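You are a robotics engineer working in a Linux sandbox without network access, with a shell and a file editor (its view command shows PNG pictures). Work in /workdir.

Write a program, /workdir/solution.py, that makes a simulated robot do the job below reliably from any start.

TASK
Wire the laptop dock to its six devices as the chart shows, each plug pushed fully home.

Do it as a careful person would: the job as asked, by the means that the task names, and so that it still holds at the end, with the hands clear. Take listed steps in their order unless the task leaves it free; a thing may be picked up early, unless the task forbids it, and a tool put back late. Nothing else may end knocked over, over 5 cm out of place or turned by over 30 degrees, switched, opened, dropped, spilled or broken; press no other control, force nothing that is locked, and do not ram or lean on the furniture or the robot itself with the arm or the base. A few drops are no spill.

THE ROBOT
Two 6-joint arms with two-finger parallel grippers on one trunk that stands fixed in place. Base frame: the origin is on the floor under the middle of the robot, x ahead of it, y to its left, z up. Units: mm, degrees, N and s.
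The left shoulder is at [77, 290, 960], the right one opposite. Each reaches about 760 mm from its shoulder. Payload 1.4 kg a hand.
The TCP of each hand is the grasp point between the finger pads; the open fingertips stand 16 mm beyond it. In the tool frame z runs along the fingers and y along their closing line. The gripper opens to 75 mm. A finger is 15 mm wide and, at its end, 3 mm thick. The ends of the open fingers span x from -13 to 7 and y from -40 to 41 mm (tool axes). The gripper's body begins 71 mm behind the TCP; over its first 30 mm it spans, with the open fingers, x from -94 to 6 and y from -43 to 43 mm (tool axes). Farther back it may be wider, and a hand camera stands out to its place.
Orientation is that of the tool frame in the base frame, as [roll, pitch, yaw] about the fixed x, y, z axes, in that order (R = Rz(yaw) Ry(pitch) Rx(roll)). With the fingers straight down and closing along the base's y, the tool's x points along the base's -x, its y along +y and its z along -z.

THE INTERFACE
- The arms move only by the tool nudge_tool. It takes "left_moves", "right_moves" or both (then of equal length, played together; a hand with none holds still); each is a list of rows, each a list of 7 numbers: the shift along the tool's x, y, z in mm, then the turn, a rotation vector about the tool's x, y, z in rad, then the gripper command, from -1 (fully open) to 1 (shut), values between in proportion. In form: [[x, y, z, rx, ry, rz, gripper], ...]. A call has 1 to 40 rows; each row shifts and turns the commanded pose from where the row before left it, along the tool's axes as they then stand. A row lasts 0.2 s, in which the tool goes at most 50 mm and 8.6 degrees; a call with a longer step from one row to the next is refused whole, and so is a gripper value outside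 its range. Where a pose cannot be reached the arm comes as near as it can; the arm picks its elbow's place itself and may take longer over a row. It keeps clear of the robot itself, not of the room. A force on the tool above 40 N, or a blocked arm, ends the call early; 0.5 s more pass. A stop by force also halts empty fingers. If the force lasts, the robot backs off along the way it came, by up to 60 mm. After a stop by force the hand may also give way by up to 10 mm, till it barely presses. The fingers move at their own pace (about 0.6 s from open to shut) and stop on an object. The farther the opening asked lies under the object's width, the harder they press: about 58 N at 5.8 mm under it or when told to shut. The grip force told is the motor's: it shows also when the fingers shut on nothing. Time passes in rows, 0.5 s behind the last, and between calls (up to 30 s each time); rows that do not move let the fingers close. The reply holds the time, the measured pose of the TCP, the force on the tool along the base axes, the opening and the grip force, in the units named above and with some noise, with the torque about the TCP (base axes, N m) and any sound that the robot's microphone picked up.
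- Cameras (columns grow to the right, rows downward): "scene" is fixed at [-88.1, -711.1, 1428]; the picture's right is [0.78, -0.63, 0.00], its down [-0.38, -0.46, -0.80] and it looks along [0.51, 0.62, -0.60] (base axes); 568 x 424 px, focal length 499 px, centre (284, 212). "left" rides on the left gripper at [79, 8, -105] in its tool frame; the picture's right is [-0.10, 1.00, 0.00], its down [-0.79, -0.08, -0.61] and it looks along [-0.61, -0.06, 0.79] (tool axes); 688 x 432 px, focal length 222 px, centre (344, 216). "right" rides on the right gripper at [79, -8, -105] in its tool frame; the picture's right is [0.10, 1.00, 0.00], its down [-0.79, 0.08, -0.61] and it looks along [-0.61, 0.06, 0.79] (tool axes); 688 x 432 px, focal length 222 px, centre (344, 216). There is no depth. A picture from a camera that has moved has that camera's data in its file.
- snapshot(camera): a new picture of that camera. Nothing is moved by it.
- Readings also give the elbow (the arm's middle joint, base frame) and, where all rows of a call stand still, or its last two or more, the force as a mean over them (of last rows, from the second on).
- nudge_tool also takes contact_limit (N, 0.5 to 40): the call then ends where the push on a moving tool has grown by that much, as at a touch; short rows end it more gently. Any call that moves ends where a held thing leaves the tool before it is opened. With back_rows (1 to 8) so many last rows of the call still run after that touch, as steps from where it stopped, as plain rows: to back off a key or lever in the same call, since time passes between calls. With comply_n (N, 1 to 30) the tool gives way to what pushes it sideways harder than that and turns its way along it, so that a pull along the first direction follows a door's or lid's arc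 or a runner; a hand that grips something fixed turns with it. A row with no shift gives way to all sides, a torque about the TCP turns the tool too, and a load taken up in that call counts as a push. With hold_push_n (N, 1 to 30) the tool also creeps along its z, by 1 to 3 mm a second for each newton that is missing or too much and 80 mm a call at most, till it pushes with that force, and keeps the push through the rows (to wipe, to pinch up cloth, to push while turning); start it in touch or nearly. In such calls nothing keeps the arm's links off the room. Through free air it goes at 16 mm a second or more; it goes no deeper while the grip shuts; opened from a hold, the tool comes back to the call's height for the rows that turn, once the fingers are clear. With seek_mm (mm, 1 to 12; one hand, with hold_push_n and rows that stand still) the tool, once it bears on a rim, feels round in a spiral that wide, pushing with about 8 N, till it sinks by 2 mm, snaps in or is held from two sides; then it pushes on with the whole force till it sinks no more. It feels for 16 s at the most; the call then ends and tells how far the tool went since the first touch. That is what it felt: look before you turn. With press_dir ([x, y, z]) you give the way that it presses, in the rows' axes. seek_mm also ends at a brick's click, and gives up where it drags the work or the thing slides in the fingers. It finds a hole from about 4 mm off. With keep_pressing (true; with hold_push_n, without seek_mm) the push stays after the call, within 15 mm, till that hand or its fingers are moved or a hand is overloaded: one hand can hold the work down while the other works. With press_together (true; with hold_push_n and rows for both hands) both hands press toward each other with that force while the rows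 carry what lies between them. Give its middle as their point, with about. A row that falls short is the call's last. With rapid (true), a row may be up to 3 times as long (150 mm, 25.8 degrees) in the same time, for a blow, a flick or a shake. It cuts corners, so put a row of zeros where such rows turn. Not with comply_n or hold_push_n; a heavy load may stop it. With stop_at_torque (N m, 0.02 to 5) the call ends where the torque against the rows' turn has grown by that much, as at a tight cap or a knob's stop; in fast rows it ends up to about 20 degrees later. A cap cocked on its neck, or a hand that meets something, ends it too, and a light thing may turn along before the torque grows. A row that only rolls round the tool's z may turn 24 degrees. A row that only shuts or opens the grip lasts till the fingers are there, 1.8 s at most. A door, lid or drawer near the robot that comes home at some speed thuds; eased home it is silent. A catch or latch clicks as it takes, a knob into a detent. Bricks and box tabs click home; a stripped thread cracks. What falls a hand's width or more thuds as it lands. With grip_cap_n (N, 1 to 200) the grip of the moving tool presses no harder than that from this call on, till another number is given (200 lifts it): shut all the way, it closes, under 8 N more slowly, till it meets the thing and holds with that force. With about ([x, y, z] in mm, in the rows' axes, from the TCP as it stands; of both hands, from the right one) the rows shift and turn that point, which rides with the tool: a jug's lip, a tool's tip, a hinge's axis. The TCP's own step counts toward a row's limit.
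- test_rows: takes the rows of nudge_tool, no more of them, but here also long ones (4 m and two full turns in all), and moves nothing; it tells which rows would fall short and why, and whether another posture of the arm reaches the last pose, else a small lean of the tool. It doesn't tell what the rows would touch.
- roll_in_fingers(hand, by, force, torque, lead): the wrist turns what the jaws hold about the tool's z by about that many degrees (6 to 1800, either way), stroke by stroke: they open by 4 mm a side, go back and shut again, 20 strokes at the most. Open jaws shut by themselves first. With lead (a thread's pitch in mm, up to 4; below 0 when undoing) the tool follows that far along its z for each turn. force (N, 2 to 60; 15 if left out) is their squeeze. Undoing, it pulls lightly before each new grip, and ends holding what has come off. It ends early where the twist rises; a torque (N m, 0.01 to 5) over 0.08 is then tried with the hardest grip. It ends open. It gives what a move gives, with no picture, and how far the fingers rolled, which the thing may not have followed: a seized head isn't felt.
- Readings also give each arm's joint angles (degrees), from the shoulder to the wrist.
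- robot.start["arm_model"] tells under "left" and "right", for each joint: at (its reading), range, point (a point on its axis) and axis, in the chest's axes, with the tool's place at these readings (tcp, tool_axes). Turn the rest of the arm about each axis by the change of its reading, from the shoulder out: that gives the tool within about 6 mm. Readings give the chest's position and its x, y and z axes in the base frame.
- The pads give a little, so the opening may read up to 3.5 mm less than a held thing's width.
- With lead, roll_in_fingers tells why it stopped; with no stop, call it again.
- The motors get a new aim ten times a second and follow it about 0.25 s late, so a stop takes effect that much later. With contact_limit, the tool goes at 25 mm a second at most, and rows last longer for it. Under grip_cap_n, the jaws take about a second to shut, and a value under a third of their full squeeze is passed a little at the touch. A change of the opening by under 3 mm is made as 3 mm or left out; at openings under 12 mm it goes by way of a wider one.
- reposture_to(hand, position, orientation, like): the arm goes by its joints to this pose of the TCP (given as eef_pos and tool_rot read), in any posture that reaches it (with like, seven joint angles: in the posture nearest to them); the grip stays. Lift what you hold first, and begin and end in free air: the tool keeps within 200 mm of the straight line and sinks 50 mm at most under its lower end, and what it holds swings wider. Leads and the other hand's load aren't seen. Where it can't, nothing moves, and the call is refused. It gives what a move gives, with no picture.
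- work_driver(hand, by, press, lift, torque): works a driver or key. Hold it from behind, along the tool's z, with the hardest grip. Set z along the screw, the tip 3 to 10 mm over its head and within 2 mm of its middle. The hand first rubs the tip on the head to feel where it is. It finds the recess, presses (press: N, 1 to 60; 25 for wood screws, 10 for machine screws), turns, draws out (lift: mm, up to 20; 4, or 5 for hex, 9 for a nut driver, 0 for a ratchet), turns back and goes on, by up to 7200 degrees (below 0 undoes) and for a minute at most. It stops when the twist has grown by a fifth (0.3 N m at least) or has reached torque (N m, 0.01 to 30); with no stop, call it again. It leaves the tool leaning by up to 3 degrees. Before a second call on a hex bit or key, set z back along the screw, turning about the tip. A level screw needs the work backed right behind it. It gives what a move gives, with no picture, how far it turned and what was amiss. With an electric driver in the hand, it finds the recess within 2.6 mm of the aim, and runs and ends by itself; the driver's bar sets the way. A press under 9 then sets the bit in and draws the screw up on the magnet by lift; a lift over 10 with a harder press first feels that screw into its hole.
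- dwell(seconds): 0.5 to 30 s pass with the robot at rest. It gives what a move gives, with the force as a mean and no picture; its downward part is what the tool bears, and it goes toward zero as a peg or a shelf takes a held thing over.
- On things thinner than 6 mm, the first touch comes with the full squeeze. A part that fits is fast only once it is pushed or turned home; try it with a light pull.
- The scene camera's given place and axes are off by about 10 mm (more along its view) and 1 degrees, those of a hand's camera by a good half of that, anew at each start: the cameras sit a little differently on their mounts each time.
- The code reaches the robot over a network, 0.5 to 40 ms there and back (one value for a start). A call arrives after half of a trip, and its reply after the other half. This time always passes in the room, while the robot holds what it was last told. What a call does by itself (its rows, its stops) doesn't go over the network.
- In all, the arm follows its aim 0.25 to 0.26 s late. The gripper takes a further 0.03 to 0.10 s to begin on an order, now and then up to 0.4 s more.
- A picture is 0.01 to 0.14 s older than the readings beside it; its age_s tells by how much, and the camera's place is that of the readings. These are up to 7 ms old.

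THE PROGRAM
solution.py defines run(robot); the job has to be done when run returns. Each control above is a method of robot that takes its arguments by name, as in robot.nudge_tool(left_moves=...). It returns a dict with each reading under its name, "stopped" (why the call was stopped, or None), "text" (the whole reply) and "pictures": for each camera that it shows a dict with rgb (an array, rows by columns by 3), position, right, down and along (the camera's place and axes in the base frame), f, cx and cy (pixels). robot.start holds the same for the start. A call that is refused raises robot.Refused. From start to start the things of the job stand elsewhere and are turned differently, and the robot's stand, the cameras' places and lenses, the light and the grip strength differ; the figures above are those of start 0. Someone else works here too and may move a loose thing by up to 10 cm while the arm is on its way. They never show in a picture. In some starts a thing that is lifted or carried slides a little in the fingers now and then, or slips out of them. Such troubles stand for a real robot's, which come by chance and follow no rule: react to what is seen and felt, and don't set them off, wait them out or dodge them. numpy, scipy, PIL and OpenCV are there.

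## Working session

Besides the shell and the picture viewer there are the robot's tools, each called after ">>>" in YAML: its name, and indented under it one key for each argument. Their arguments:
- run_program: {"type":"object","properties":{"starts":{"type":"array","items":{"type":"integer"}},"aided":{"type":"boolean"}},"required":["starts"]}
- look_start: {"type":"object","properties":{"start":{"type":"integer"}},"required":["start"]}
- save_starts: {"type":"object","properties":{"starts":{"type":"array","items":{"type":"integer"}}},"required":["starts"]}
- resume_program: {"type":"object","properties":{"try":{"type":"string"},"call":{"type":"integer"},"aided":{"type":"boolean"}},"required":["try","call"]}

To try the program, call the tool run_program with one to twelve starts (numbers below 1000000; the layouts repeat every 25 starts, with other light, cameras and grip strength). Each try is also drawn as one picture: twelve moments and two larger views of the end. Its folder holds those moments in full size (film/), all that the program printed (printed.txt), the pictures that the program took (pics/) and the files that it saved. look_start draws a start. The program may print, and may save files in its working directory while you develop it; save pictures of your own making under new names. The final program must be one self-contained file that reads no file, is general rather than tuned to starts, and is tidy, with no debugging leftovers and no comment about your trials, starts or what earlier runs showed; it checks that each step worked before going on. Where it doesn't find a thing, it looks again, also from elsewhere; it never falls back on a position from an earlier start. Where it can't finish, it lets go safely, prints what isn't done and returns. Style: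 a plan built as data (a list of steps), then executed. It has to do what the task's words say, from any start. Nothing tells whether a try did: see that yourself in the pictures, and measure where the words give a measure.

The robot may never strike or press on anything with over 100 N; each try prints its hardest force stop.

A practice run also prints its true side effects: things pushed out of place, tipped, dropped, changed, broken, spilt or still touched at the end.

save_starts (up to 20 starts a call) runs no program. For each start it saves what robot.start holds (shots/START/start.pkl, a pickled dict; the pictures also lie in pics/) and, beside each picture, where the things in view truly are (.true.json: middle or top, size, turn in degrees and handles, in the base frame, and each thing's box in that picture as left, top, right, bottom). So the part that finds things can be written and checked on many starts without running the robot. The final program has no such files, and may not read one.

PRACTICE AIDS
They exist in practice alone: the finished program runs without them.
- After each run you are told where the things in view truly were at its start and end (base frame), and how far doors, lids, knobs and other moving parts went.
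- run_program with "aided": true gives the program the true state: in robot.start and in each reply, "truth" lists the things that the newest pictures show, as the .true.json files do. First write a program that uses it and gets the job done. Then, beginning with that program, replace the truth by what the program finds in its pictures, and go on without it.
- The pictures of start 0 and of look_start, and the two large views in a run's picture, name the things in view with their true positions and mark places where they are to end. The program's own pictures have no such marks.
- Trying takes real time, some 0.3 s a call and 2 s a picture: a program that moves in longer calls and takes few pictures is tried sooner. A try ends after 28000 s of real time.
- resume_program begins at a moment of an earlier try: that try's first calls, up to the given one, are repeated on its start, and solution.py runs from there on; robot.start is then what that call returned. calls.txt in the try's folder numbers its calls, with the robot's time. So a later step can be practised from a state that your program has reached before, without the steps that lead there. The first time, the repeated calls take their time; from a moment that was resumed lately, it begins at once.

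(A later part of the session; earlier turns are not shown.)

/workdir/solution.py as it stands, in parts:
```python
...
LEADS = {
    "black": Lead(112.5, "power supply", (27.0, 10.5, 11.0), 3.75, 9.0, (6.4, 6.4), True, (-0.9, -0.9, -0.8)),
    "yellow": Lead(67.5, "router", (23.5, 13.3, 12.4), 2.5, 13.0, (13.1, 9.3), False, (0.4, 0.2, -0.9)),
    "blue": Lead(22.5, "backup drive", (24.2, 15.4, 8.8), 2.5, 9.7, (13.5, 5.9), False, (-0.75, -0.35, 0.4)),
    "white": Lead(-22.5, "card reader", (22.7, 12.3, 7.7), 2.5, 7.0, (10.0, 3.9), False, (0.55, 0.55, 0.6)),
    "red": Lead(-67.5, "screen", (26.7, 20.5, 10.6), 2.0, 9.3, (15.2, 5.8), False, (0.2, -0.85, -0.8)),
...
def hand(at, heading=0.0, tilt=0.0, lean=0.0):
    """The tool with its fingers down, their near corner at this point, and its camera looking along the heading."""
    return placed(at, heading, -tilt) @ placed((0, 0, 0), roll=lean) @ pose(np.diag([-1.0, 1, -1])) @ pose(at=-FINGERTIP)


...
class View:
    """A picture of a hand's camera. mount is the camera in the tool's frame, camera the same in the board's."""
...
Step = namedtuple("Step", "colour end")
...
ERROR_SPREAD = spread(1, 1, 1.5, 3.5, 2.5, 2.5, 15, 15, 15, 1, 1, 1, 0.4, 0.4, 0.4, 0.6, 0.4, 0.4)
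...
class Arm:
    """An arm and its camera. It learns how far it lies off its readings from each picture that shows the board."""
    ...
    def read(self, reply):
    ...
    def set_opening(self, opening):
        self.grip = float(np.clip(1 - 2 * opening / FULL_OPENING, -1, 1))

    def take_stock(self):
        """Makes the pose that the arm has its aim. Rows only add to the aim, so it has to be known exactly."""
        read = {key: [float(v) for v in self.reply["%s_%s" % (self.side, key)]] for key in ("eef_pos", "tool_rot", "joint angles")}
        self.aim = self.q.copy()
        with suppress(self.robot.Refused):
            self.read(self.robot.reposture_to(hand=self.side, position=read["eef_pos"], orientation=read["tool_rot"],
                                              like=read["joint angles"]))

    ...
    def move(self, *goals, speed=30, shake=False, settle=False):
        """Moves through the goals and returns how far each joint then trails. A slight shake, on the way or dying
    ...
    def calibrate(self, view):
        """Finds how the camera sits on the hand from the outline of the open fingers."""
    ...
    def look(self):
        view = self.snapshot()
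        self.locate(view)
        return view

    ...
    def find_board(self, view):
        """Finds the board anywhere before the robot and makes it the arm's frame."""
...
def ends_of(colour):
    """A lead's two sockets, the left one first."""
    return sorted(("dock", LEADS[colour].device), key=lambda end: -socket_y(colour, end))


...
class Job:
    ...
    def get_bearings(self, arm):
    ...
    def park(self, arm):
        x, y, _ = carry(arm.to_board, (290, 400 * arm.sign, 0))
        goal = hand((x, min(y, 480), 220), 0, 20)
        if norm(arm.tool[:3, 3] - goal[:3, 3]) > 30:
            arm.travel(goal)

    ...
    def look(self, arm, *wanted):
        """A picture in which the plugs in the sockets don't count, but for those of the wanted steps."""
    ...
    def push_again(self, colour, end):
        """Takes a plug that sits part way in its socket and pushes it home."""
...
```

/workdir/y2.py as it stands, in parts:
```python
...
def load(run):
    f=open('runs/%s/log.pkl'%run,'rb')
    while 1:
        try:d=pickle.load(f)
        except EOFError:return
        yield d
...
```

View /workdir/v/ends.png

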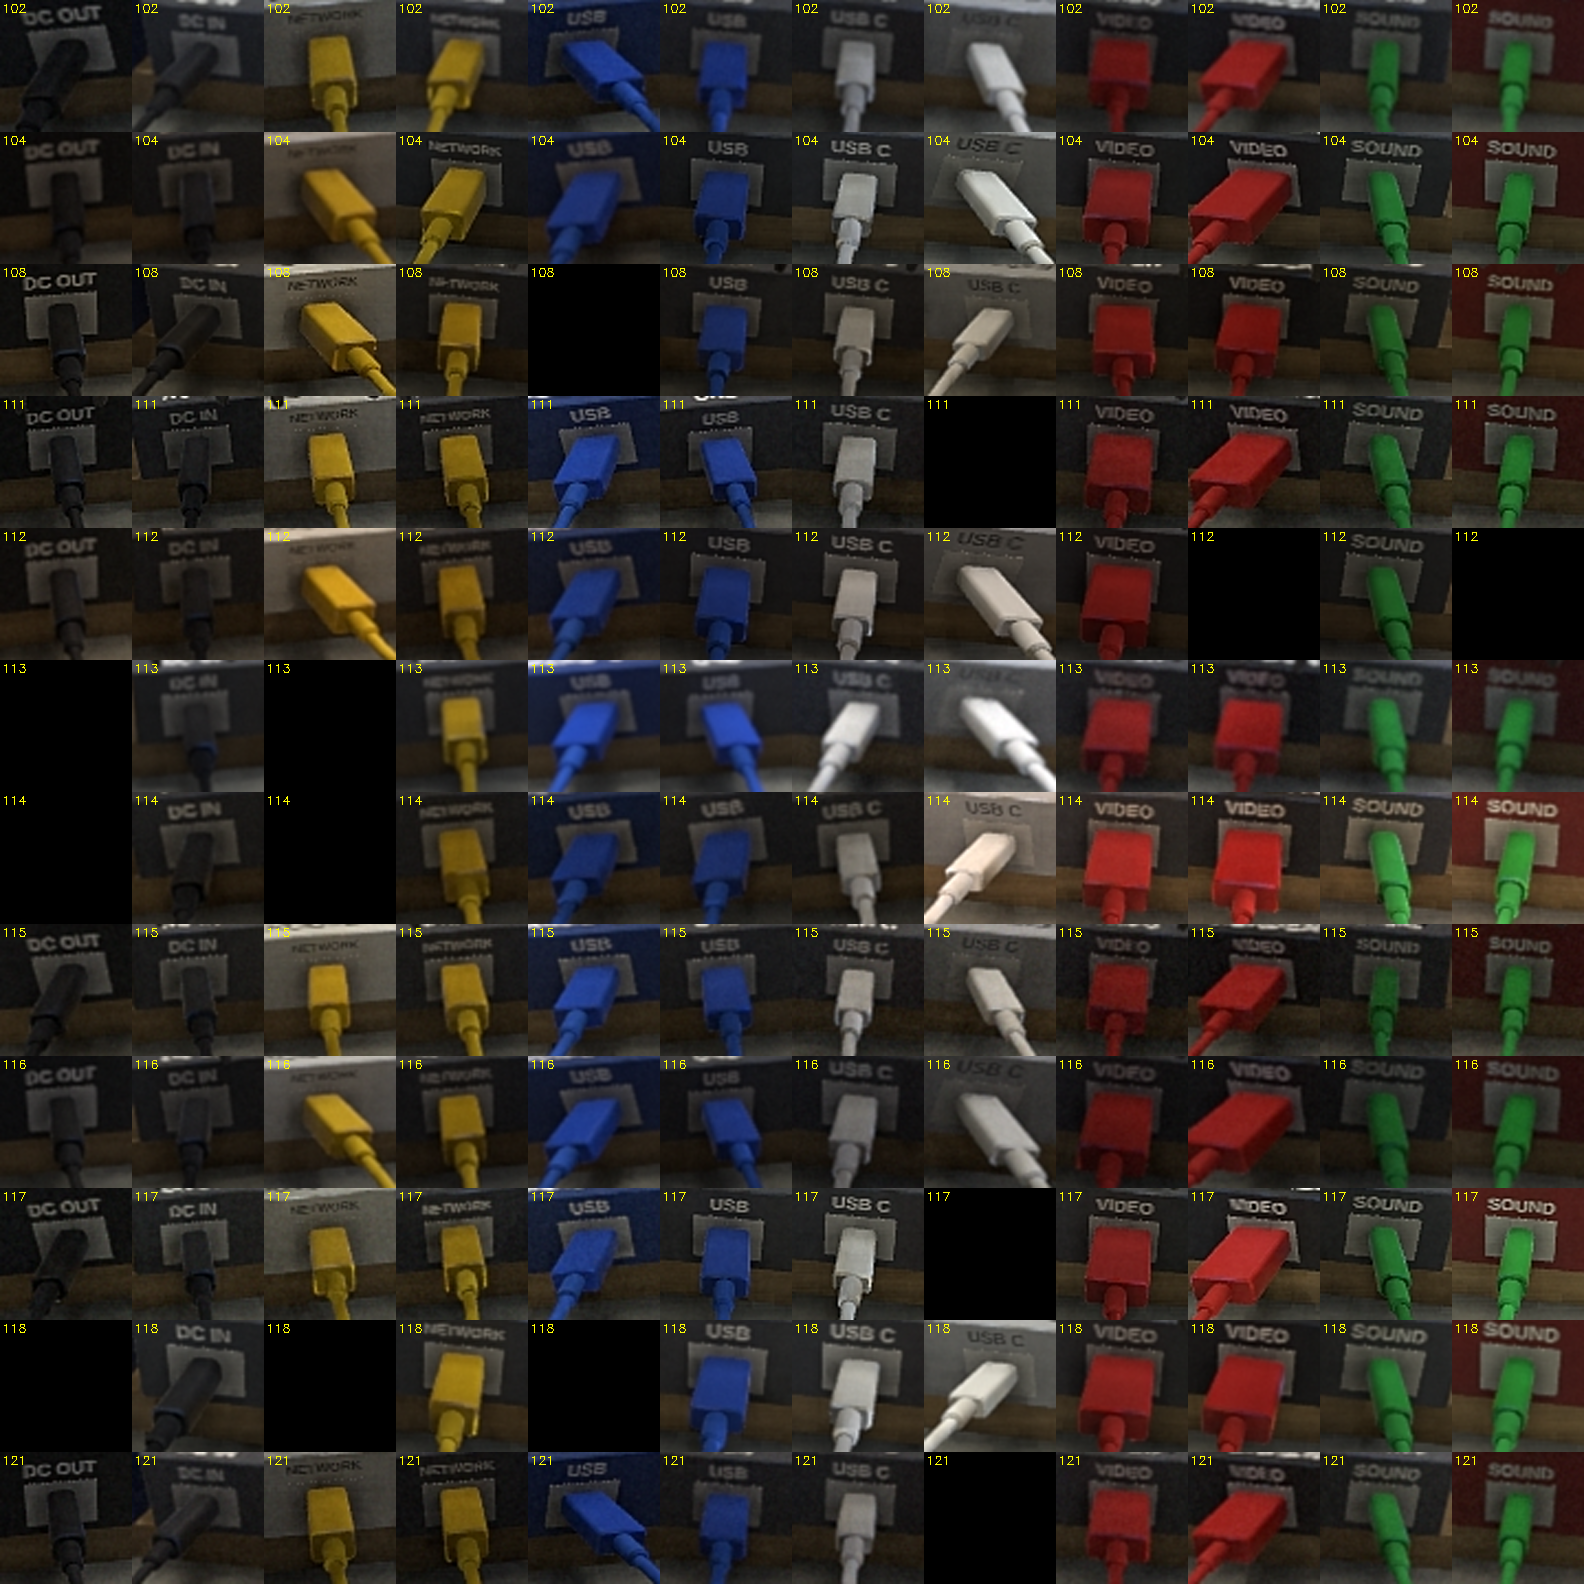

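```bash
cd /workdir && cp solution.py final_041.py && cat xdev.py && python3 - <<'E'
import cv2,numpy as np
ims=[cv2.imread(f)[::-1,::-1] for f in ('runs/041_start112/pics/844_right.png','runs/041_start112/pics/847_right.png','runs/041_start113/pics/859_right.png','runs/041_start113/pics/862_right.png')]
ims=[cv2.resize(i[130:330,200:500],None,fx=2.5,fy=2.5,interpolation=cv2.INTER_CUBIC) for i in ims]
cv2.imwrite('v/a.png',np.vstack([np.hstack(ims[:2]),np.hstack(ims[2:])]))
E
```

```text
import pickle, glob, copy, traceback, time
np.set_printoptions(precision=1, suppress=True, linewidth=200)
class Spy:
    def __init__(s, robot, n=0):
        s.r, s.n, s.start, s.Refused, s.t = robot, n, robot.start, robot.Refused, 0
    def __getattr__(s, k):
        f = getattr(s.r, k)
        def g(**kw):
            rep = f(**kw); s.n += 1; s.t = rep.get('time', s.t)
            if rep.get('truth'): s.truth = rep['truth']
            t = rep.get('text', '')
            rest = [l for l in t.split('\n') if l and not l.startswith(('left_', 'right_', 'chest', 'time', 'stops so far', 'left joints', 'right joints'))]
            if k == 'nudge_tool' and rest or rep.get('stopped') or 'heard' in t: note('   !', rest)
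            return rep
        return g
VIEWS, OUT, SPY = open('log.pkl', 'wb'), open('log.txt', 'w') if __name__ != 'core' else None, [None]
def show(T):
    return '(%.1f %.1f %.1f | r%.1f p%.1f y%.1f)' % (*T[:3, 3], *Rotation.from_matrix(T[:3, :3]).as_euler('xyz', degrees=True))
def note(*a):
    print('[%d %.0fs]' % (SPY[0].n, SPY[0].t), *a, file=OUT, flush=True)
def keep(tag, side, view, **kw):
    pickle.dump(dict(tag=tag, side=side, n=SPY[0].n, jpg=cv2.imencode('.jpg', np.clip(view.image, 0, 255).astype(np.uint8), [cv2.IMWRITE_JPEG_QUALITY, 96, cv2.IMWRITE_JPEG_SAMPLING_FACTOR, cv2.IMWRITE_JPEG_SAMPLING_FACTOR_444])[1], f=view.f, centre=view.centre, mount=view.mount, opening=view.opening, camera=view.camera, located=view.located, **kw), VIEWS)
def truth(arm, colour, P):
    T = SPY[0].__dict__.get('truth')
    T = [t for t in (T.get('things') if isinstance(T, dict) else T) or [] if t['name'] == colour + ' plug']
    if not T: return ''
    B = SPY[0].__dict__.setdefault('B', arm.to_board)
    t = min(T, key=lambda t: norm(carry(B, t['centre']) - P[:3, 3]))
    return 'TRUE %s y%s t%s' % (carry(B, t['centre']), t.get('yaw', 0) + 90, t.get('tilt'))
def log(tag, *a):
    if a and isinstance(a[0], Arm):
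        arm, view, colour, P, fit = a; b = view.fit_of_board
        keep(tag, arm.side, view, P=P, colour=colour, tool=arm.tool)
        note(tag, colour, show(P), fit and 'share %.2f/%.0f d %s' % (fit.share, fit.count, fit.twist), 'board %.2f/%.0f %s' % (b.share, b.count, b.twist), 'open %.1f' % arm.opening, truth(arm, colour, P))
    else:
        note(tag, *[show(x) if getattr(x, 'shape', 0) == (4, 4) else '%s %s' % (x.arm.side, show(x.grip @ hand((0, 0, 0)))) if isinstance(x, Way) else '%.2f' % x if isinstance(x, float) else ' '.join(s[0][:3] + '>' + ('d' if s[1] == 'dock' else 'V') for s in x) if isinstance(x, list) else x for x in a])
_init = TableMap.__init__
def init_(s, views, *a):
    _init(s, views, *a)
    for v in views: keep('survey', '', v, hidden=np.packbits(v.hidden))
    note('survey', ['%.2f' % v.fit_of_board.share for v in views])
TableMap.__init__ = init_
_connect = Job.do
def connect_(job, *a):
    d = dict(job.__dict__); d.pop('robot'); d['table'] = d['load'] = None; d['wires'] = {}; d['loose'] = {}; d['tries'] = Counter({tuple(k): v for k, v in d['tries'].items()})
    for k in ('home', 'ajar', 'snagged', 'on_edge'): d[k] = {tuple(x) for x in d[k]}
    d['troubles'] = {}; d['arms'] = [{k: v for k, v in x.__dict__.items() if k not in ('robot', 'reply')} for x in job.arms]
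    pickle.dump(d, open('state_%d.pkl' % SPY[0].n, 'wb')); note('=== STEP', *a[0])
    return _connect(job, *a)
Job.do = connect_
def restore(folder, n):
    d = pickle.load(open('/workdir/runs/%s/state_%d.pkl' % (folder, n), 'rb')); SPY[0].n = n
    job = Job.__new__(Job); job.snagged = set(); job.on_edge = set(); job.ajar, job.load, job.troubles, job.surveys = set(), None, {}, 0; job.tries, job.missed_spots, job.roll = Counter(), [], 55; job.__dict__.update(d); job.wires = {}
    for k in ('home', 'ajar', 'snagged', 'on_edge'): setattr(job, k, {Step(*x) for x in getattr(job, k)})
    job.robot = SPY[0]; job.arms = []
    for x in d['arms']:
        a = Arm.__new__(Arm); a.sounds = []; a.grip_cap = 200; x.pop('heard', 0); a.__dict__.update(x); a.local = untwist(a.local) if a.local.ndim == 2 else a.local; a.robot = SPY[0]; job.arms.append(a)
    return job
_run = run
def run(robot):
    SPY[0] = Spy(robot)
    try: (globals().get('experiment') or _run)(SPY[0])
    except Exception: note(traceback.format_exc()); raise
    finally:
        VIEWS.close(); note('end')
```

View /workdir/v/a.png

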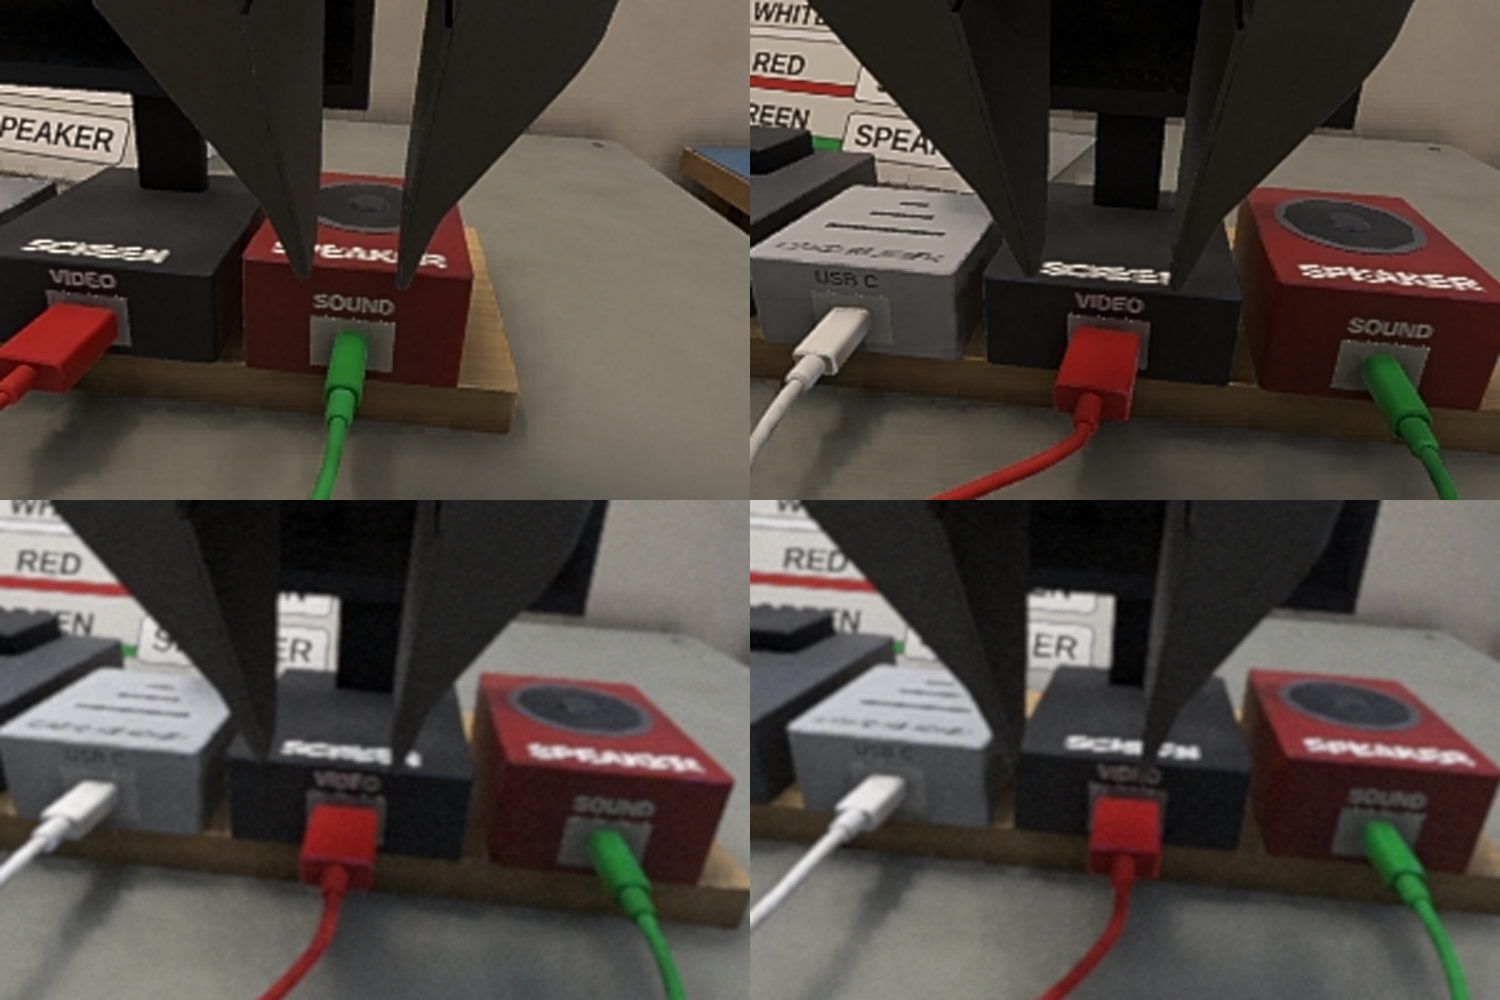

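>>> save_starts:
  starts: [113]

```text
shots/113: start.pkl, pics/000_scene.true.json, pics/000_right.true.json, pics/000_left.true.json
```

```bash
cd /workdir && cat > xtest.py <<'E'
import pickle
class Shim:
    def __init__(s, robot):
        s.r, s.Refused = robot, robot.Refused
        s.start = pickle.load(open('/workdir/shots/113/start.pkl', 'rb'))
    def __getattr__(s, k):
        f = getattr(s.r, k)
        def g(**kw):
            rep = f(**kw)
            for l in rep['text'].splitlines():
                if l.startswith('heard') or l.startswith('stopped'): print(k, l)
            return rep
        return g
def run(robot):
    robot = Shim(robot); job = Job(robot)
    rep = robot.dwell(seconds=0.5)
    for arm in job.arms: arm.read(rep)
    job.home = {Step(c, e) for c in LEADS for e in ends_of(c)}
    for arm in job.arms: job.get_bearings(arm)
    g = job.gap
    def gap(*a):
        v = g(*a); print('gap', a[1:], v); return v
    job.gap = gap
    l = Job.lean
    def lean(arm, held, at, forces, shake=False):
        v = l(arm, held, at, forces, shake); print('lean', max(forces), v.round(1)); return v
    job.lean = lean
    try: job.push_again('red', 'screen')
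    except Stuck as e: print(e)
    job.park(job.arms[1])
E
cat final_041.py <(echo; echo) xtest.py > solution.py
```

```text
(no output)
```

>>> resume_program:
  try: "041_start113"
  call: 838

```text
start 113: the program crashed; ended at 1188 s after 12 calls; force stops 0; side effects: none; picture: runs/043_start113/film.png
truly, at the start (base frame, mm): black lead middle [334.0, 185.0, 743.0]; black plug middle [351.0, 370.0, 745.0], turned -5.0 degrees; black plug middle [316.0, -1.0, 745.0], turned 175.0 degrees; yellow lead middle [468.0, -275.0, 743.0]; yellow plug middle [474.0, -86.0, 746.0], turned -2.0 degrees; yellow plug middle [457.0, -464.0, 746.0], turned 173.0 degrees; blue lead middle [437.0, 206.0, 743.0]; blue plug middle [420.0, 392.0, 744.0], turned 7.0 degrees; blue plug middle [467.0, 21.0, 744.0], turned -173.0 degrees; white lead middle [463.0, -194.0, 745.0]; white plug middle [432.0, -19.0, 744.0], turned 1.0 degrees; white plug middle [452.0, -361.0, 744.0], turned 154.0 degrees; red lead middle [474.0, 313.0, 743.0]; red plug middle [471.0, 499.0, 745.0], turned 1.0 degrees; red plug middle [477.0, 127.0, 745.0], turned -179.0 degrees; green lead middle [408.0, -298.0, 743.0]
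truly, at the end (base frame, mm): black lead middle [415.0, 250.0, 761.0]; black plug middle [496.0, 375.0, 771.0], turned -90.0 degrees; black plug middle [496.0, 132.0, 771.0], turned -89.0 degrees; yellow lead middle [416.0, 201.0, 758.0]; yellow plug middle [499.0, 292.0, 771.0], turned -91.0 degrees; yellow plug middle [499.0, 87.0, 771.0], turned -90.0 degrees; blue lead middle [411.0, 148.0, 757.0]; blue plug middle [497.0, 205.0, 771.0], turned -90.0 degrees; blue plug middle [497.0, 42.0, 771.0], turned -90.0 degrees; white lead middle [403.0, -75.0, 758.0]; white plug middle [497.0, -3.0, 771.0], turned -90.0 degrees; white plug middle [496.0, -165.0, 772.0], turned -90.0 degrees; red lead middle [409.0, -135.0, 755.0]; red plug middle [496.0, -48.0, 771.0], turned -89.0 degrees; red plug middle [494.0, -250.0, 771.0], turned -89.0 degrees; green lead middle [420.0, -217.0, 755.0]
Traceback (most recent call last):
  File "solution.py", line 1659, in run
    for arm in job.arms: job.get_bearings(arm)
                         ~~~~~~~~~~~~~~~~^^^^^
  File "solution.py", line 1094, in get_bearings
    raise Stuck("the board with the dock wasn't found")
<run_path>.Stuck: the board with the dock wasn't found
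```

```bash
cd /workdir && cat >> xtest.py <<'E'
_loc = Arm.locate
def loc(arm, view, least=0.62):
    ok = _loc(arm, view, 0.55); print('locate', arm.side, ok); return ok
Arm.locate = loc
E
cat final_041.py <(echo; echo) xtest.py > solution.py
```

```text
(no output)
```

>>> resume_program:
  try: "041_start113"
  call: 838

```text
start 113: the program crashed; ended at 1191 s after 12 calls; force stops 0; side effects: none; picture: runs/044_start113/film.png
truly, at the start (base frame, mm): black lead middle [334.0, 185.0, 743.0]; black plug middle [351.0, 370.0, 745.0], turned -5.0 degrees; black plug middle [316.0, -1.0, 745.0], turned 175.0 degrees; yellow lead middle [468.0, -275.0, 743.0]; yellow plug middle [474.0, -86.0, 746.0], turned -2.0 degrees; yellow plug middle [457.0, -464.0, 746.0], turned 173.0 degrees; blue lead middle [437.0, 206.0, 743.0]; blue plug middle [420.0, 392.0, 744.0], turned 7.0 degrees; blue plug middle [467.0, 21.0, 744.0], turned -173.0 degrees; white lead middle [463.0, -194.0, 745.0]; white plug middle [432.0, -19.0, 744.0], turned 1.0 degrees; white plug middle [452.0, -361.0, 744.0], turned 154.0 degrees; red lead middle [474.0, 313.0, 743.0]; red plug middle [471.0, 499.0, 745.0], turned 1.0 degrees; red plug middle [477.0, 127.0, 745.0], turned -179.0 degrees; green lead middle [408.0, -298.0, 743.0]
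truly, at the end (base frame, mm): black lead middle [415.0, 250.0, 761.0]; black plug middle [496.0, 375.0, 771.0], turned -90.0 degrees; black plug middle [496.0, 132.0, 771.0], turned -89.0 degrees; yellow lead middle [416.0, 201.0, 758.0]; yellow plug middle [499.0, 292.0, 771.0], turned -91.0 degrees; yellow plug middle [499.0, 87.0, 771.0], turned -90.0 degrees; blue lead middle [411.0, 148.0, 757.0]; blue plug middle [497.0, 205.0, 771.0], turned -90.0 degrees; blue plug middle [497.0, 42.0, 771.0], turned -90.0 degrees; white lead middle [403.0, -75.0, 758.0]; white plug middle [497.0, -3.0, 771.0], turned -90.0 degrees; white plug middle [496.0, -165.0, 772.0], turned -90.0 degrees; red lead middle [409.0, -135.0, 755.0]; red plug middle [496.0, -48.0, 771.0], turned -89.0 degrees; red plug middle [494.0, -250.0, 771.0], turned -89.0 degrees; green lead middle [420.0, -217.0, 755.0]
locate left False
locate left False
locate left False
locate left False
Traceback (most recent call last):
  File "solution.py", line 1659, in run
    for arm in job.arms: job.get_bearings(arm)
                         ~~~~~~~~~~~~~~~~^^^^^
  File "solution.py", line 1094, in get_bearings
    raise Stuck("the board with the dock wasn't found")
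<run_path>.Stuck: the board with the dock wasn't found
```

```bash
cd /workdir && cp final_041.py solution.py && ls runs/044_start113/pics && cat runs/044_start113/calls.txt | tail -14 && python3 - <<'E'
import cv2,glob,numpy as np,json
F=sorted(glob.glob('runs/044_start113/pics/*left.png'))[-4:]
for f in F: print(f,open(f[:-4]+'.json').read())
F0=sorted(glob.glob('runs/041_start113/pics/*left.png'))[:2]
for f in F0: print(f,open(f[:-4]+'.json').read())
ims=[cv2.imread(f)[::-1,::-1] for f in F+F0]
cv2.imwrite('v/a.png',np.vstack([np.hstack(ims[:2]),np.hstack(ims[2:4]),np.hstack(ims[4:])]))
E
```

```text
904_left.json
904_left.png
906_left.json
906_left.png
908_left.json
908_left.png
910_left.json
910_left.png
912_left.json
912_left.png
837 1161.3 s reposture_to
838 1163.4 s nudge_tool
839 1164.5 s dwell
840 1165.2 s reposture_to
841 1166.4 s nudge_tool
842 1166.4 s snapshot
843 1168.8 s nudge_tool
844 1168.9 s snapshot
845 1176.1 s nudge_tool
846 1176.1 s snapshot
847 1183.3 s nudge_tool
848 1183.3 s snapshot
849 1190.9 s nudge_tool
850 1191.0 s snapshot
runs/044_start113/pics/906_left.png {"position": [254.9, 146.9, 955.7], "right": [0.0845, 0.9952, 0.0506], "down": [0.3739, -0.0787, 0.9241], "along": [0.9236, -0.0593, -0.3787], "f": 221.5, "cx": 344.0, "cy": 216.0, "age_s": 0.025}
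runs/044_start113/pics/908_left.png {"position": [277.4, 206.4, 1006.1], "right": [0.0876, 0.9957, 0.0306], "down": [0.5291, -0.0725, 0.8454], "along": [0.844, -0.0578, -0.5332], "f": 221.5, "cx": 344.0, "cy": 216.0, "age_s": 0.036}
runs/044_start113/pics/910_left.png {"position": [241.3, 147.9, 1027.2], "right": [0.0926, 0.995, 0.0388], "down": [0.4528, -0.0768, 0.8883], "along": [0.8868, -0.0647, -0.4576], "f": 221.5, "cx": 344.0, "cy": 216.0, "age_s": 0.021}
runs/044_start113/pics/912_left.png {"position": [269.7, 267.5, 937.5], "right": [0.0793, 0.9956, 0.0502], "down": [0.2915, -0.0712, 0.9539], "along": [0.9533, -0.0609, -0.2958], "f": 221.5, "cx": 344.0, "cy": 216.0, "age_s": 0.021}
runs/041_start113/pics/000_left.png {"position": [215.0, 167.1, 1094.9], "right": [0.1016, 0.9948, 0.0019], "down": [0.7807, -0.081, 0.6196], "along": [0.6166, -0.0615, -0.7848], "f": 221.5, "cx": 344.0, "cy": 216.0, "age_s": 0.032}
runs/041_start113/pics/003_left.png {"position": [255.7, 146.7, 958.2], "right": [0.0824, 0.9955, 0.0466], "down": [0.3764, -0.0744, 0.9234], "along": [0.9228, -0.0585, -0.3809], "f": 221.5, "cx": 344.0, "cy": 216.0, "age_s": 0.021}
```

View /workdir/v/a.png

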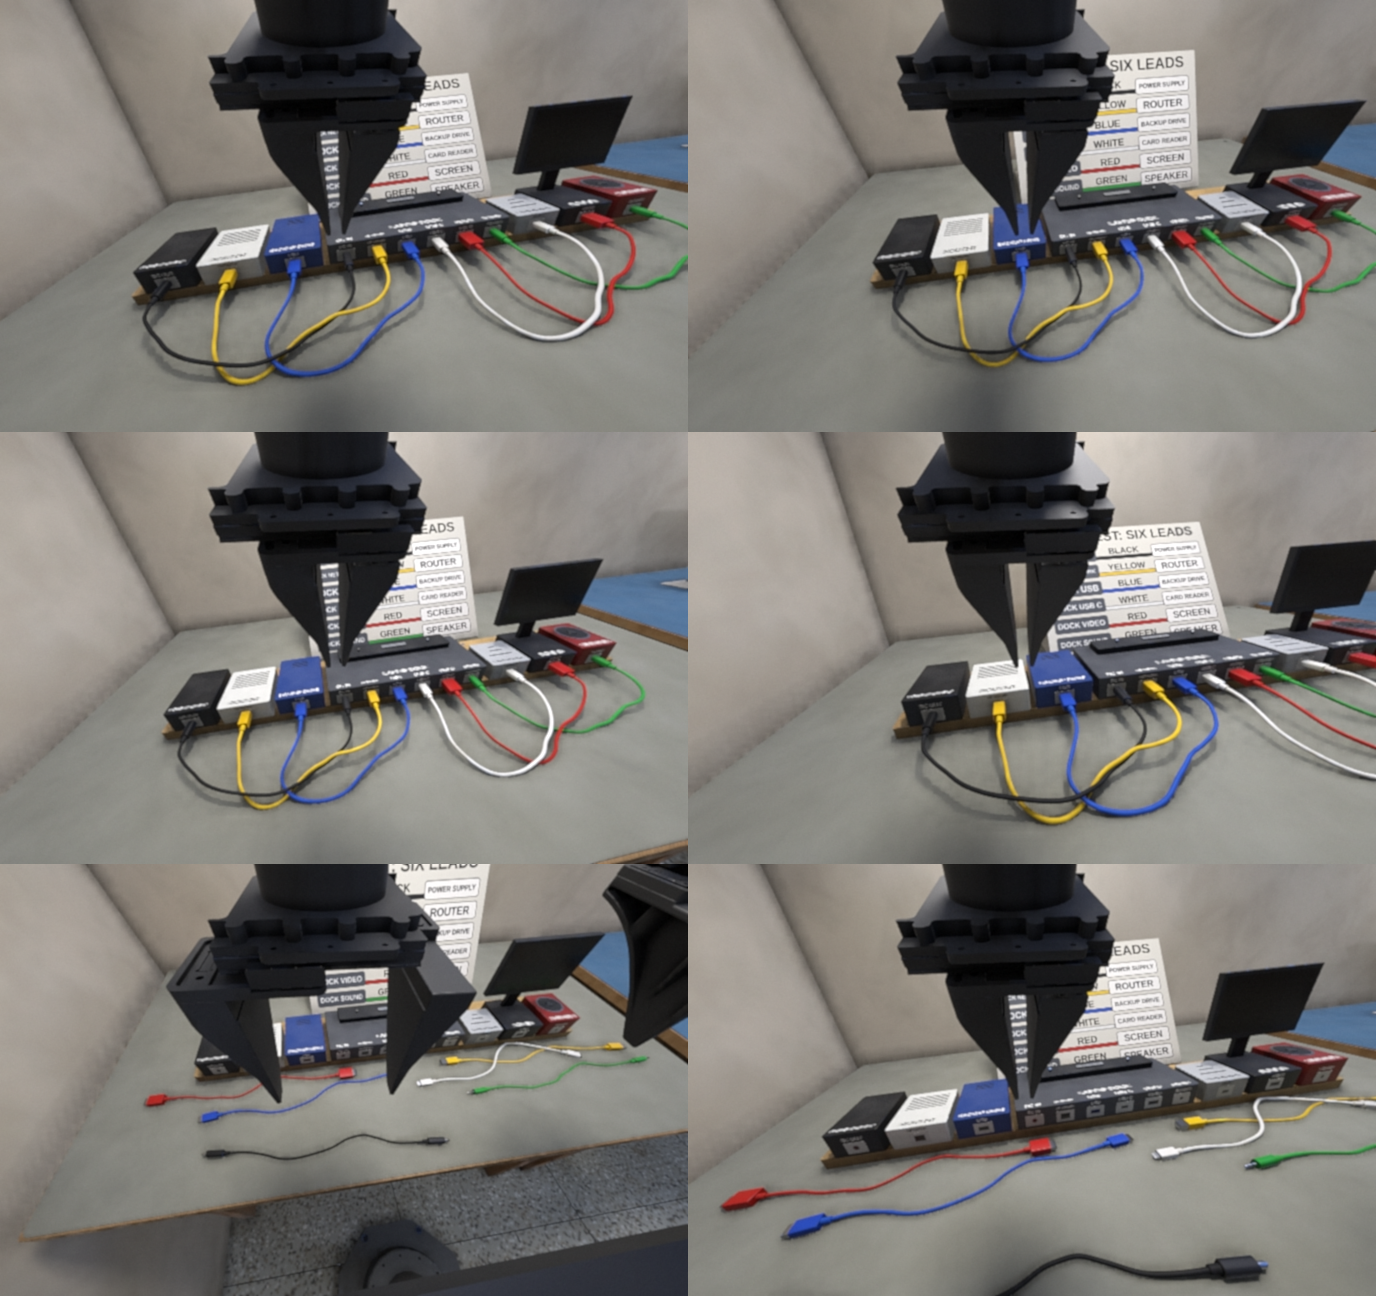

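```bash
cd /workdir && ls runs/041_start113/pics | head -24 | grep png && python3 - <<'E'
s=open('xtest.py').read()
s=s[:s.index('_loc = Arm.locate')]
s=s.replace("    for arm in job.arms: job.get_bearings(arm)\n","""    import glob, json
    arm = job.arms[1]
    print('cal', arm.calibrate(View(robot.start['pictures']['right'], arm.mount, 75)))
    arm.take_stock(); arm.set_opening(7)
    arm.move(arm.to_board @ hand((380, -140, 890), 0, 30), speed=42)
    f = sorted(glob.glob('/workdir/runs/041_start113/pics/*right.png'))[1]
    v = View(dict(json.load(open(f[:-4] + '.json')), rgb=cv2.imread(f)[..., ::-1]), arm.mount, arm.opening); v.camera = arm.tool @ arm.mount
    print('found', arm.find_board(v))
    arm.doubt += 0.05 * ERROR_SPREAD
    for h in (-45, 45, 0):
        arm.move(hand((-100, -260, 85), h, 25), speed=42); print('located', job.look(arm).located)
    job.arms = [arm]
""").replace("job.arms[1])\n","job.arms[0])\n")
open('xtest.py','w').write(s)
E
cat final_041.py <(echo; echo) xtest.py > solution.py
```

```text
000_left.png
000_right.png
000_scene.png
003_left.png
006_left.png
008_left.png
014_right.png
017_right.png
019_right.png
025_left.png
029_left.png
035_right.png
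```

>>> resume_program:
  try: "041_start113"
  call: 838

```text
start 113: the program ran to its end; ended at 1195 s after 27 calls; force stops 0; side effects: none; picture: runs/045_start113/film.png
truly, at the start (base frame, mm): black lead middle [334.0, 185.0, 743.0]; black plug middle [351.0, 370.0, 745.0], turned -5.0 degrees; black plug middle [316.0, -1.0, 745.0], turned 175.0 degrees; yellow lead middle [468.0, -275.0, 743.0]; yellow plug middle [474.0, -86.0, 746.0], turned -2.0 degrees; yellow plug middle [457.0, -464.0, 746.0], turned 173.0 degrees; blue lead middle [437.0, 206.0, 743.0]; blue plug middle [420.0, 392.0, 744.0], turned 7.0 degrees; blue plug middle [467.0, 21.0, 744.0], turned -173.0 degrees; white lead middle [463.0, -194.0, 745.0]; white plug middle [432.0, -19.0, 744.0], turned 1.0 degrees; white plug middle [452.0, -361.0, 744.0], turned 154.0 degrees; red lead middle [474.0, 313.0, 743.0]; red plug middle [471.0, 499.0, 745.0], turned 1.0 degrees; red plug middle [477.0, 127.0, 745.0], turned -179.0 degrees; green lead middle [408.0, -298.0, 743.0]
truly, at the end (base frame, mm): black lead middle [415.0, 250.0, 761.0]; black plug middle [496.0, 375.0, 771.0], turned -90.0 degrees; black plug middle [496.0, 132.0, 771.0], turned -89.0 degrees; yellow lead middle [416.0, 201.0, 758.0]; yellow plug middle [499.0, 292.0, 771.0], turned -91.0 degrees; yellow plug middle [499.0, 87.0, 771.0], turned -90.0 degrees; blue lead middle [411.0, 148.0, 757.0]; blue plug middle [497.0, 205.0, 771.0], turned -90.0 degrees; blue plug middle [497.0, 42.0, 771.0], turned -90.0 degrees; white lead middle [403.0, -75.0, 758.0]; white plug middle [497.0, -3.0, 771.0], turned -90.0 degrees; white plug middle [496.0, -165.0, 772.0], turned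 -90.0 degrees; red lead middle [410.0, -135.0, 756.0]; red plug middle [496.0, -48.0, 771.0], turned -89.0 degrees; red plug middle [496.0, -250.0, 771.0], turned -90.0 degrees; green lead middle [420.0, -217.0, 755.0]
cal True
found True
located True
located True
located True
gap ('red', 'screen') 1.4818779529241157
nudge_tool heard: snap
lean 22 [   1.  -269.    30.9]
lean 0.5 [   0.8 -269.6   30.5]
gap ('red', 'screen') -0.7610717014707674
```

```bash
cd /workdir && cp final_041.py solution.py && cat runs/0[34]*/log.txt | grep -o "heard[^']*" | sort | uniq -c; cat > z3.py <<'E'
import glob,os,json,sys,numpy as np
BOARD={102:(546,-30),104:(546,-80),108:(446,-80),111:(446,20),112:(446,-30),113:(496,20),114:(546,20),115:(446,20),116:(446,-30),117:(546,-30),118:(446,-130),121:(446,-30)}
st=int(sys.argv[1]);D=f'runs/041_start{st}/'
calls=[l.split() for l in open(D+'calls.txt') if l[0].isdigit()]
F=[f for f in sorted(glob.glob(D+'pics/*.json'),key=lambda f:int(os.path.basename(f).split('_')[0])) if not os.path.basename(f).startswith('000')]
i=0;t0=0;line=''
for c in calls:
    n,t,k=int(c[0]),float(c[1]),c[-1]
    if k=='snapshot':
        j=json.load(open(F[i]));p=np.array(j['position'])-(BOARD[st][0]+9,BOARD[st][1],741.5);i+=1
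        if int(sys.argv[2])<=n<=int(sys.argv[3]): print(line,'| %d %s(%d,%d,%d)'%(n,os.path.basename(F[i-1])[:5],*p))
        line=''
    else: line+=' %s%.1f'%(k[0],t-t0)
    t0=t
E
python3 z3.py 113 380 838 | awk '{printf "%s%s", $0, (NR%2?"   ":"\n")}'
```

```text
      4 heard: pop
    292 heard: snap
 n2.5 | 380 425_r(-172,-157,135)    n2.2 | 382 427_r(-171,-157,116)
 n1.0 n1.5 n1.8 n1.5 n1.0 n1.3 r0.7 n2.0 | 391 437_r(-224,-143,244)    r0.8 n2.4 | 394 440_r(-229,-397,246)
 r0.7 n1.6 r0.7 n2.4 | 399 445_l(-242,131,236)    r0.8 n2.3 | 402 448_l(-241,393,236)
 r2.5 n3.4 | 405 451_l(-242,-160,122)    n2.6 | 407 454_l(-245,-159,88)
 n2.2 | 409 456_l(-242,-162,72)    n1.0 n0.9 n4.8 n3.0 | 414 461_l(-169,271,88)
 n2.8 n2.3 n2.5 n0.7 n0.9 n1.4 | 421 468_l(-154,274,141)    r0.8 n2.0 | 424 471_l(-242,130,235)
 r0.8 n2.4 | 427 474_l(-242,394,235)    r0.8 n1.5 r0.7 n2.6 | 432 480_r(-227,-146,247)
 r0.8 n2.4 | 435 483_r(-228,-397,247)    r3.0 n3.9 | 438 486_r(-96,-274,115)
 n2.5 | 440 488_r(-92,-272,81)    n2.2 | 442 490_r(-94,-272,64)
 n1.0 n0.9 n4.2 n2.9 | 447 495_r(-160,-128,91)    n2.9 n2.4 n2.3 n0.8 n0.9 n1.4 | 454 503_r(-143,-128,143)
 r0.8 n1.7 | 457 506_r(-226,-146,242)    r0.7 n2.4 | 460 509_r(-229,-396,247)
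 r1.2 n1.7 r0.7 n2.4 | 465 514_l(-241,129,235)    r0.8 n2.3 | 468 517_l(-243,394,235)
 r2.4 n1.6 r0.7 n3.6 | 473 522_r(-184,-93,119)    n2.6 | 475 524_r(-185,-94,81)
 n2.0 | 477 527_r(-182,-94,65)    n1.0 n0.8 n2.3 n3.0 | 482 532_r(-150,-39,92)
 n2.8 n2.3 n1.8 n2.3 n0.8 n0.9 n1.4 | 490 540_r(-140,-41,141)    r0.8 n1.7 | 493 543_r(-223,-141,244)
 r0.7 n2.4 | 496 546_r(-229,-397,246)    r1.3 n1.5 r0.7 n2.5 | 501 551_l(-242,130,236)
 r0.8 n2.4 | 504 554_l(-241,394,237)    r2.9 n3.6 | 507 558_l(-124,82,178)
 n2.7 n2.2 n0.9 n2.3 n1.0 n1.3 r0.8 n3.5 | 516 567_l(-240,127,235)    r0.8 n2.3 | 519 570_l(-240,394,237)
 r1.3 n1.5 r0.8 n2.5 | 524 575_r(-226,-146,247)    r1.2 n2.3 | 527 578_r(-229,-397,245)
 r2.8 n1.6 r0.7 n3.9 | 532 584_l(-124,124,119)    n2.6 | 534 586_l(-123,122,87)
 n2.4 | 536 588_l(-124,123,68)    n1.0 n1.0 n3.9 n3.0 | 541 593_l(-170,61,89)
 n3.0 n2.4 n2.3 n2.3 n0.8 n0.9 n1.4 | 549 601_l(-156,63,143)    r1.2 n1.8 | 552 604_l(-240,124,233)
 r1.2 n2.4 | 555 607_l(-242,394,236)    r1.2 n1.6 r0.7 n2.5 | 560 613_r(-226,-145,247)
 r1.1 n2.4 | 563 616_r(-228,-397,247)    r2.7 n1.5 r0.7 n3.6 | 568 621_l(-121,213,175)
 n2.8 n1.9 n1.0 n2.1 n0.9 n1.4 r0.7 n3.4 | 577 630_l(-241,127,236)    r1.2 n2.3 | 580 633_l(-241,393,236)
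 r1.2 n1.6 r0.7 n2.6 | 585 638_r(-227,-146,247)    r1.2 n2.3 | 588 641_r(-229,-396,246)
 r2.5 n1.6 r0.7 n3.8 | 593 647_l(-146,181,116)    n2.6 | 595 649_l(-141,180,79)
 n2.0 | 597 651_l(-142,181,66)    n1.0 n0.9 n4.0 n3.0 | 602 656_l(-166,182,91)
 n3.0 n1.3 n1.6 n1.7 n1.6 n1.7 n2.4 n1.7 n2.3 n2.0 d1.3 r0.8 n0.7 n1.0 n1.3 | 618 673_l(-156,184,143)    r0.8 n1.8 | 621 676_l(-240,130,234)
 r1.2 n2.4 | 624 679_l(-240,393,237)    r1.2 n1.6 r0.7 n2.6 | 629 684_r(-228,-145,248)
 r1.2 n2.4 | 632 687_r(-229,-397,245)    r2.7 n3.5 | 635 690_r(-118,-57,175)
 n2.7 n2.0 n0.9 n2.1 n1.0 n1.3 r0.8 n3.5 | 644 699_r(-224,-143,245)    r1.2 n2.3 | 647 702_r(-229,-397,247)
 r1.2 n1.6 r0.7 n2.4 | 652 708_l(-240,129,236)    r1.2 n2.4 | 655 711_l(-241,393,235)
 r2.8 n1.5 r0.8 n3.3 | 660 716_r(-132,-66,179)    n2.7 n2.0 n0.9 n2.4 n0.9 n1.4 r0.7 n3.2 | 669 725_r(-225,-144,244)
 r1.2 n2.3 | 672 728_r(-229,-397,246)    r1.1 n1.6 r0.7 n2.4 | 677 733_l(-241,129,236)
 r1.2 n2.3 | 680 736_l(-240,393,236)    r2.5 n1.6 r0.7 n3.4 | 685 741_r(-135,-305,116)
 n2.6 | 687 744_r(-139,-306,82)    n2.2 | 689 746_r(-133,-306,65)
 n1.0 n1.0 n3.5 n3.0 | 694 751_r(-160,-364,89)    n2.8 n1.7 n2.0 n1.9 n2.4 n2.3 n1.9 d1.4 r0.7 n0.7 n1.0 n1.3 | 707 764_r(-143,-364,144)
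 r1.2 n2.3 | 710 767_r(-227,-145,246)    r1.3 n2.3 | 713 770_r(-229,-397,246)
 r1.2 n1.6 r0.7 n2.4 | 718 775_l(-242,130,236)    r1.2 n2.4 | 721 778_l(-241,394,235)
 r2.6 n1.6 r0.7 n2.8 | 726 784_r(-168,-180,116)    n2.6 | 728 786_r(-166,-174,79)
 n2.0 n1.0 n1.1 n2.2 n2.1 n2.1 | 735 793_r(-165,-173,79)    n2.0 | 737 795_r(-166,-175,65)
 n1.0 n0.8 n3.2 n2.9 | 742 800_r(-154,-199,91)    n3.0 n1.6 n1.7 n2.0 n1.9 n2.2 n2.3 n1.9 n2.3 n0.8 n1.4 n1.4 | 755 813_r(-147,-200,146)
 r0.8 n1.9 | 758 816_r(-225,-145,247)    r1.2 n2.3 | 761 820_r(-228,-397,245)
 r1.2 n1.6 r0.7 n2.4 | 766 825_l(-242,129,235)    r1.2 n2.4 | 769 828_l(-242,394,235)
 r2.6 n3.4 | 772 831_l(-216,237,113)    n2.6 | 774 833_l(-215,228,80)
 n2.2 | 776 835_l(-215,229,63)    n1.0 n1.0 n3.3 n3.0 | 781 840_l(-169,359,89)
 n3.3 n2.4 n1.7 n2.4 n2.0 d1.4 r0.7 n0.7 n1.0 n1.3 | 792 851_l(-156,358,141)    r1.3 n1.9 r0.8 n2.1 | 797 856_r(-149,-364,137)
 r1.3 n1.9 | 800 859_r(-152,-280,135)    n1.2 | 802 862_r(-159,-268,137)
 n1.2 | 804 864_r(-160,-294,139)    r1.3 n1.9 | 807 867_r(-146,-199,138)
 r0.8 n1.7 | 810 870_r(-144,-127,137)    r0.8 n1.7 | 813 873_r(-146,-83,138)
 r1.3 n1.8 | 816 876_r(-142,-39,140)    r0.8 n3.4 r0.7 n3.3 | 821 881_l(-155,15,137)
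 r1.4 n1.7 | 824 884_l(-154,63,135)    r1.4 n1.7 | 827 887_l(-159,109,134)
 r0.8 n1.7 | 830 890_l(-153,183,135)    r0.8 n1.9 | 833 893_l(-152,272,132)
 r1.3 n1.9 | 836 896_l(-157,360,134)   
```

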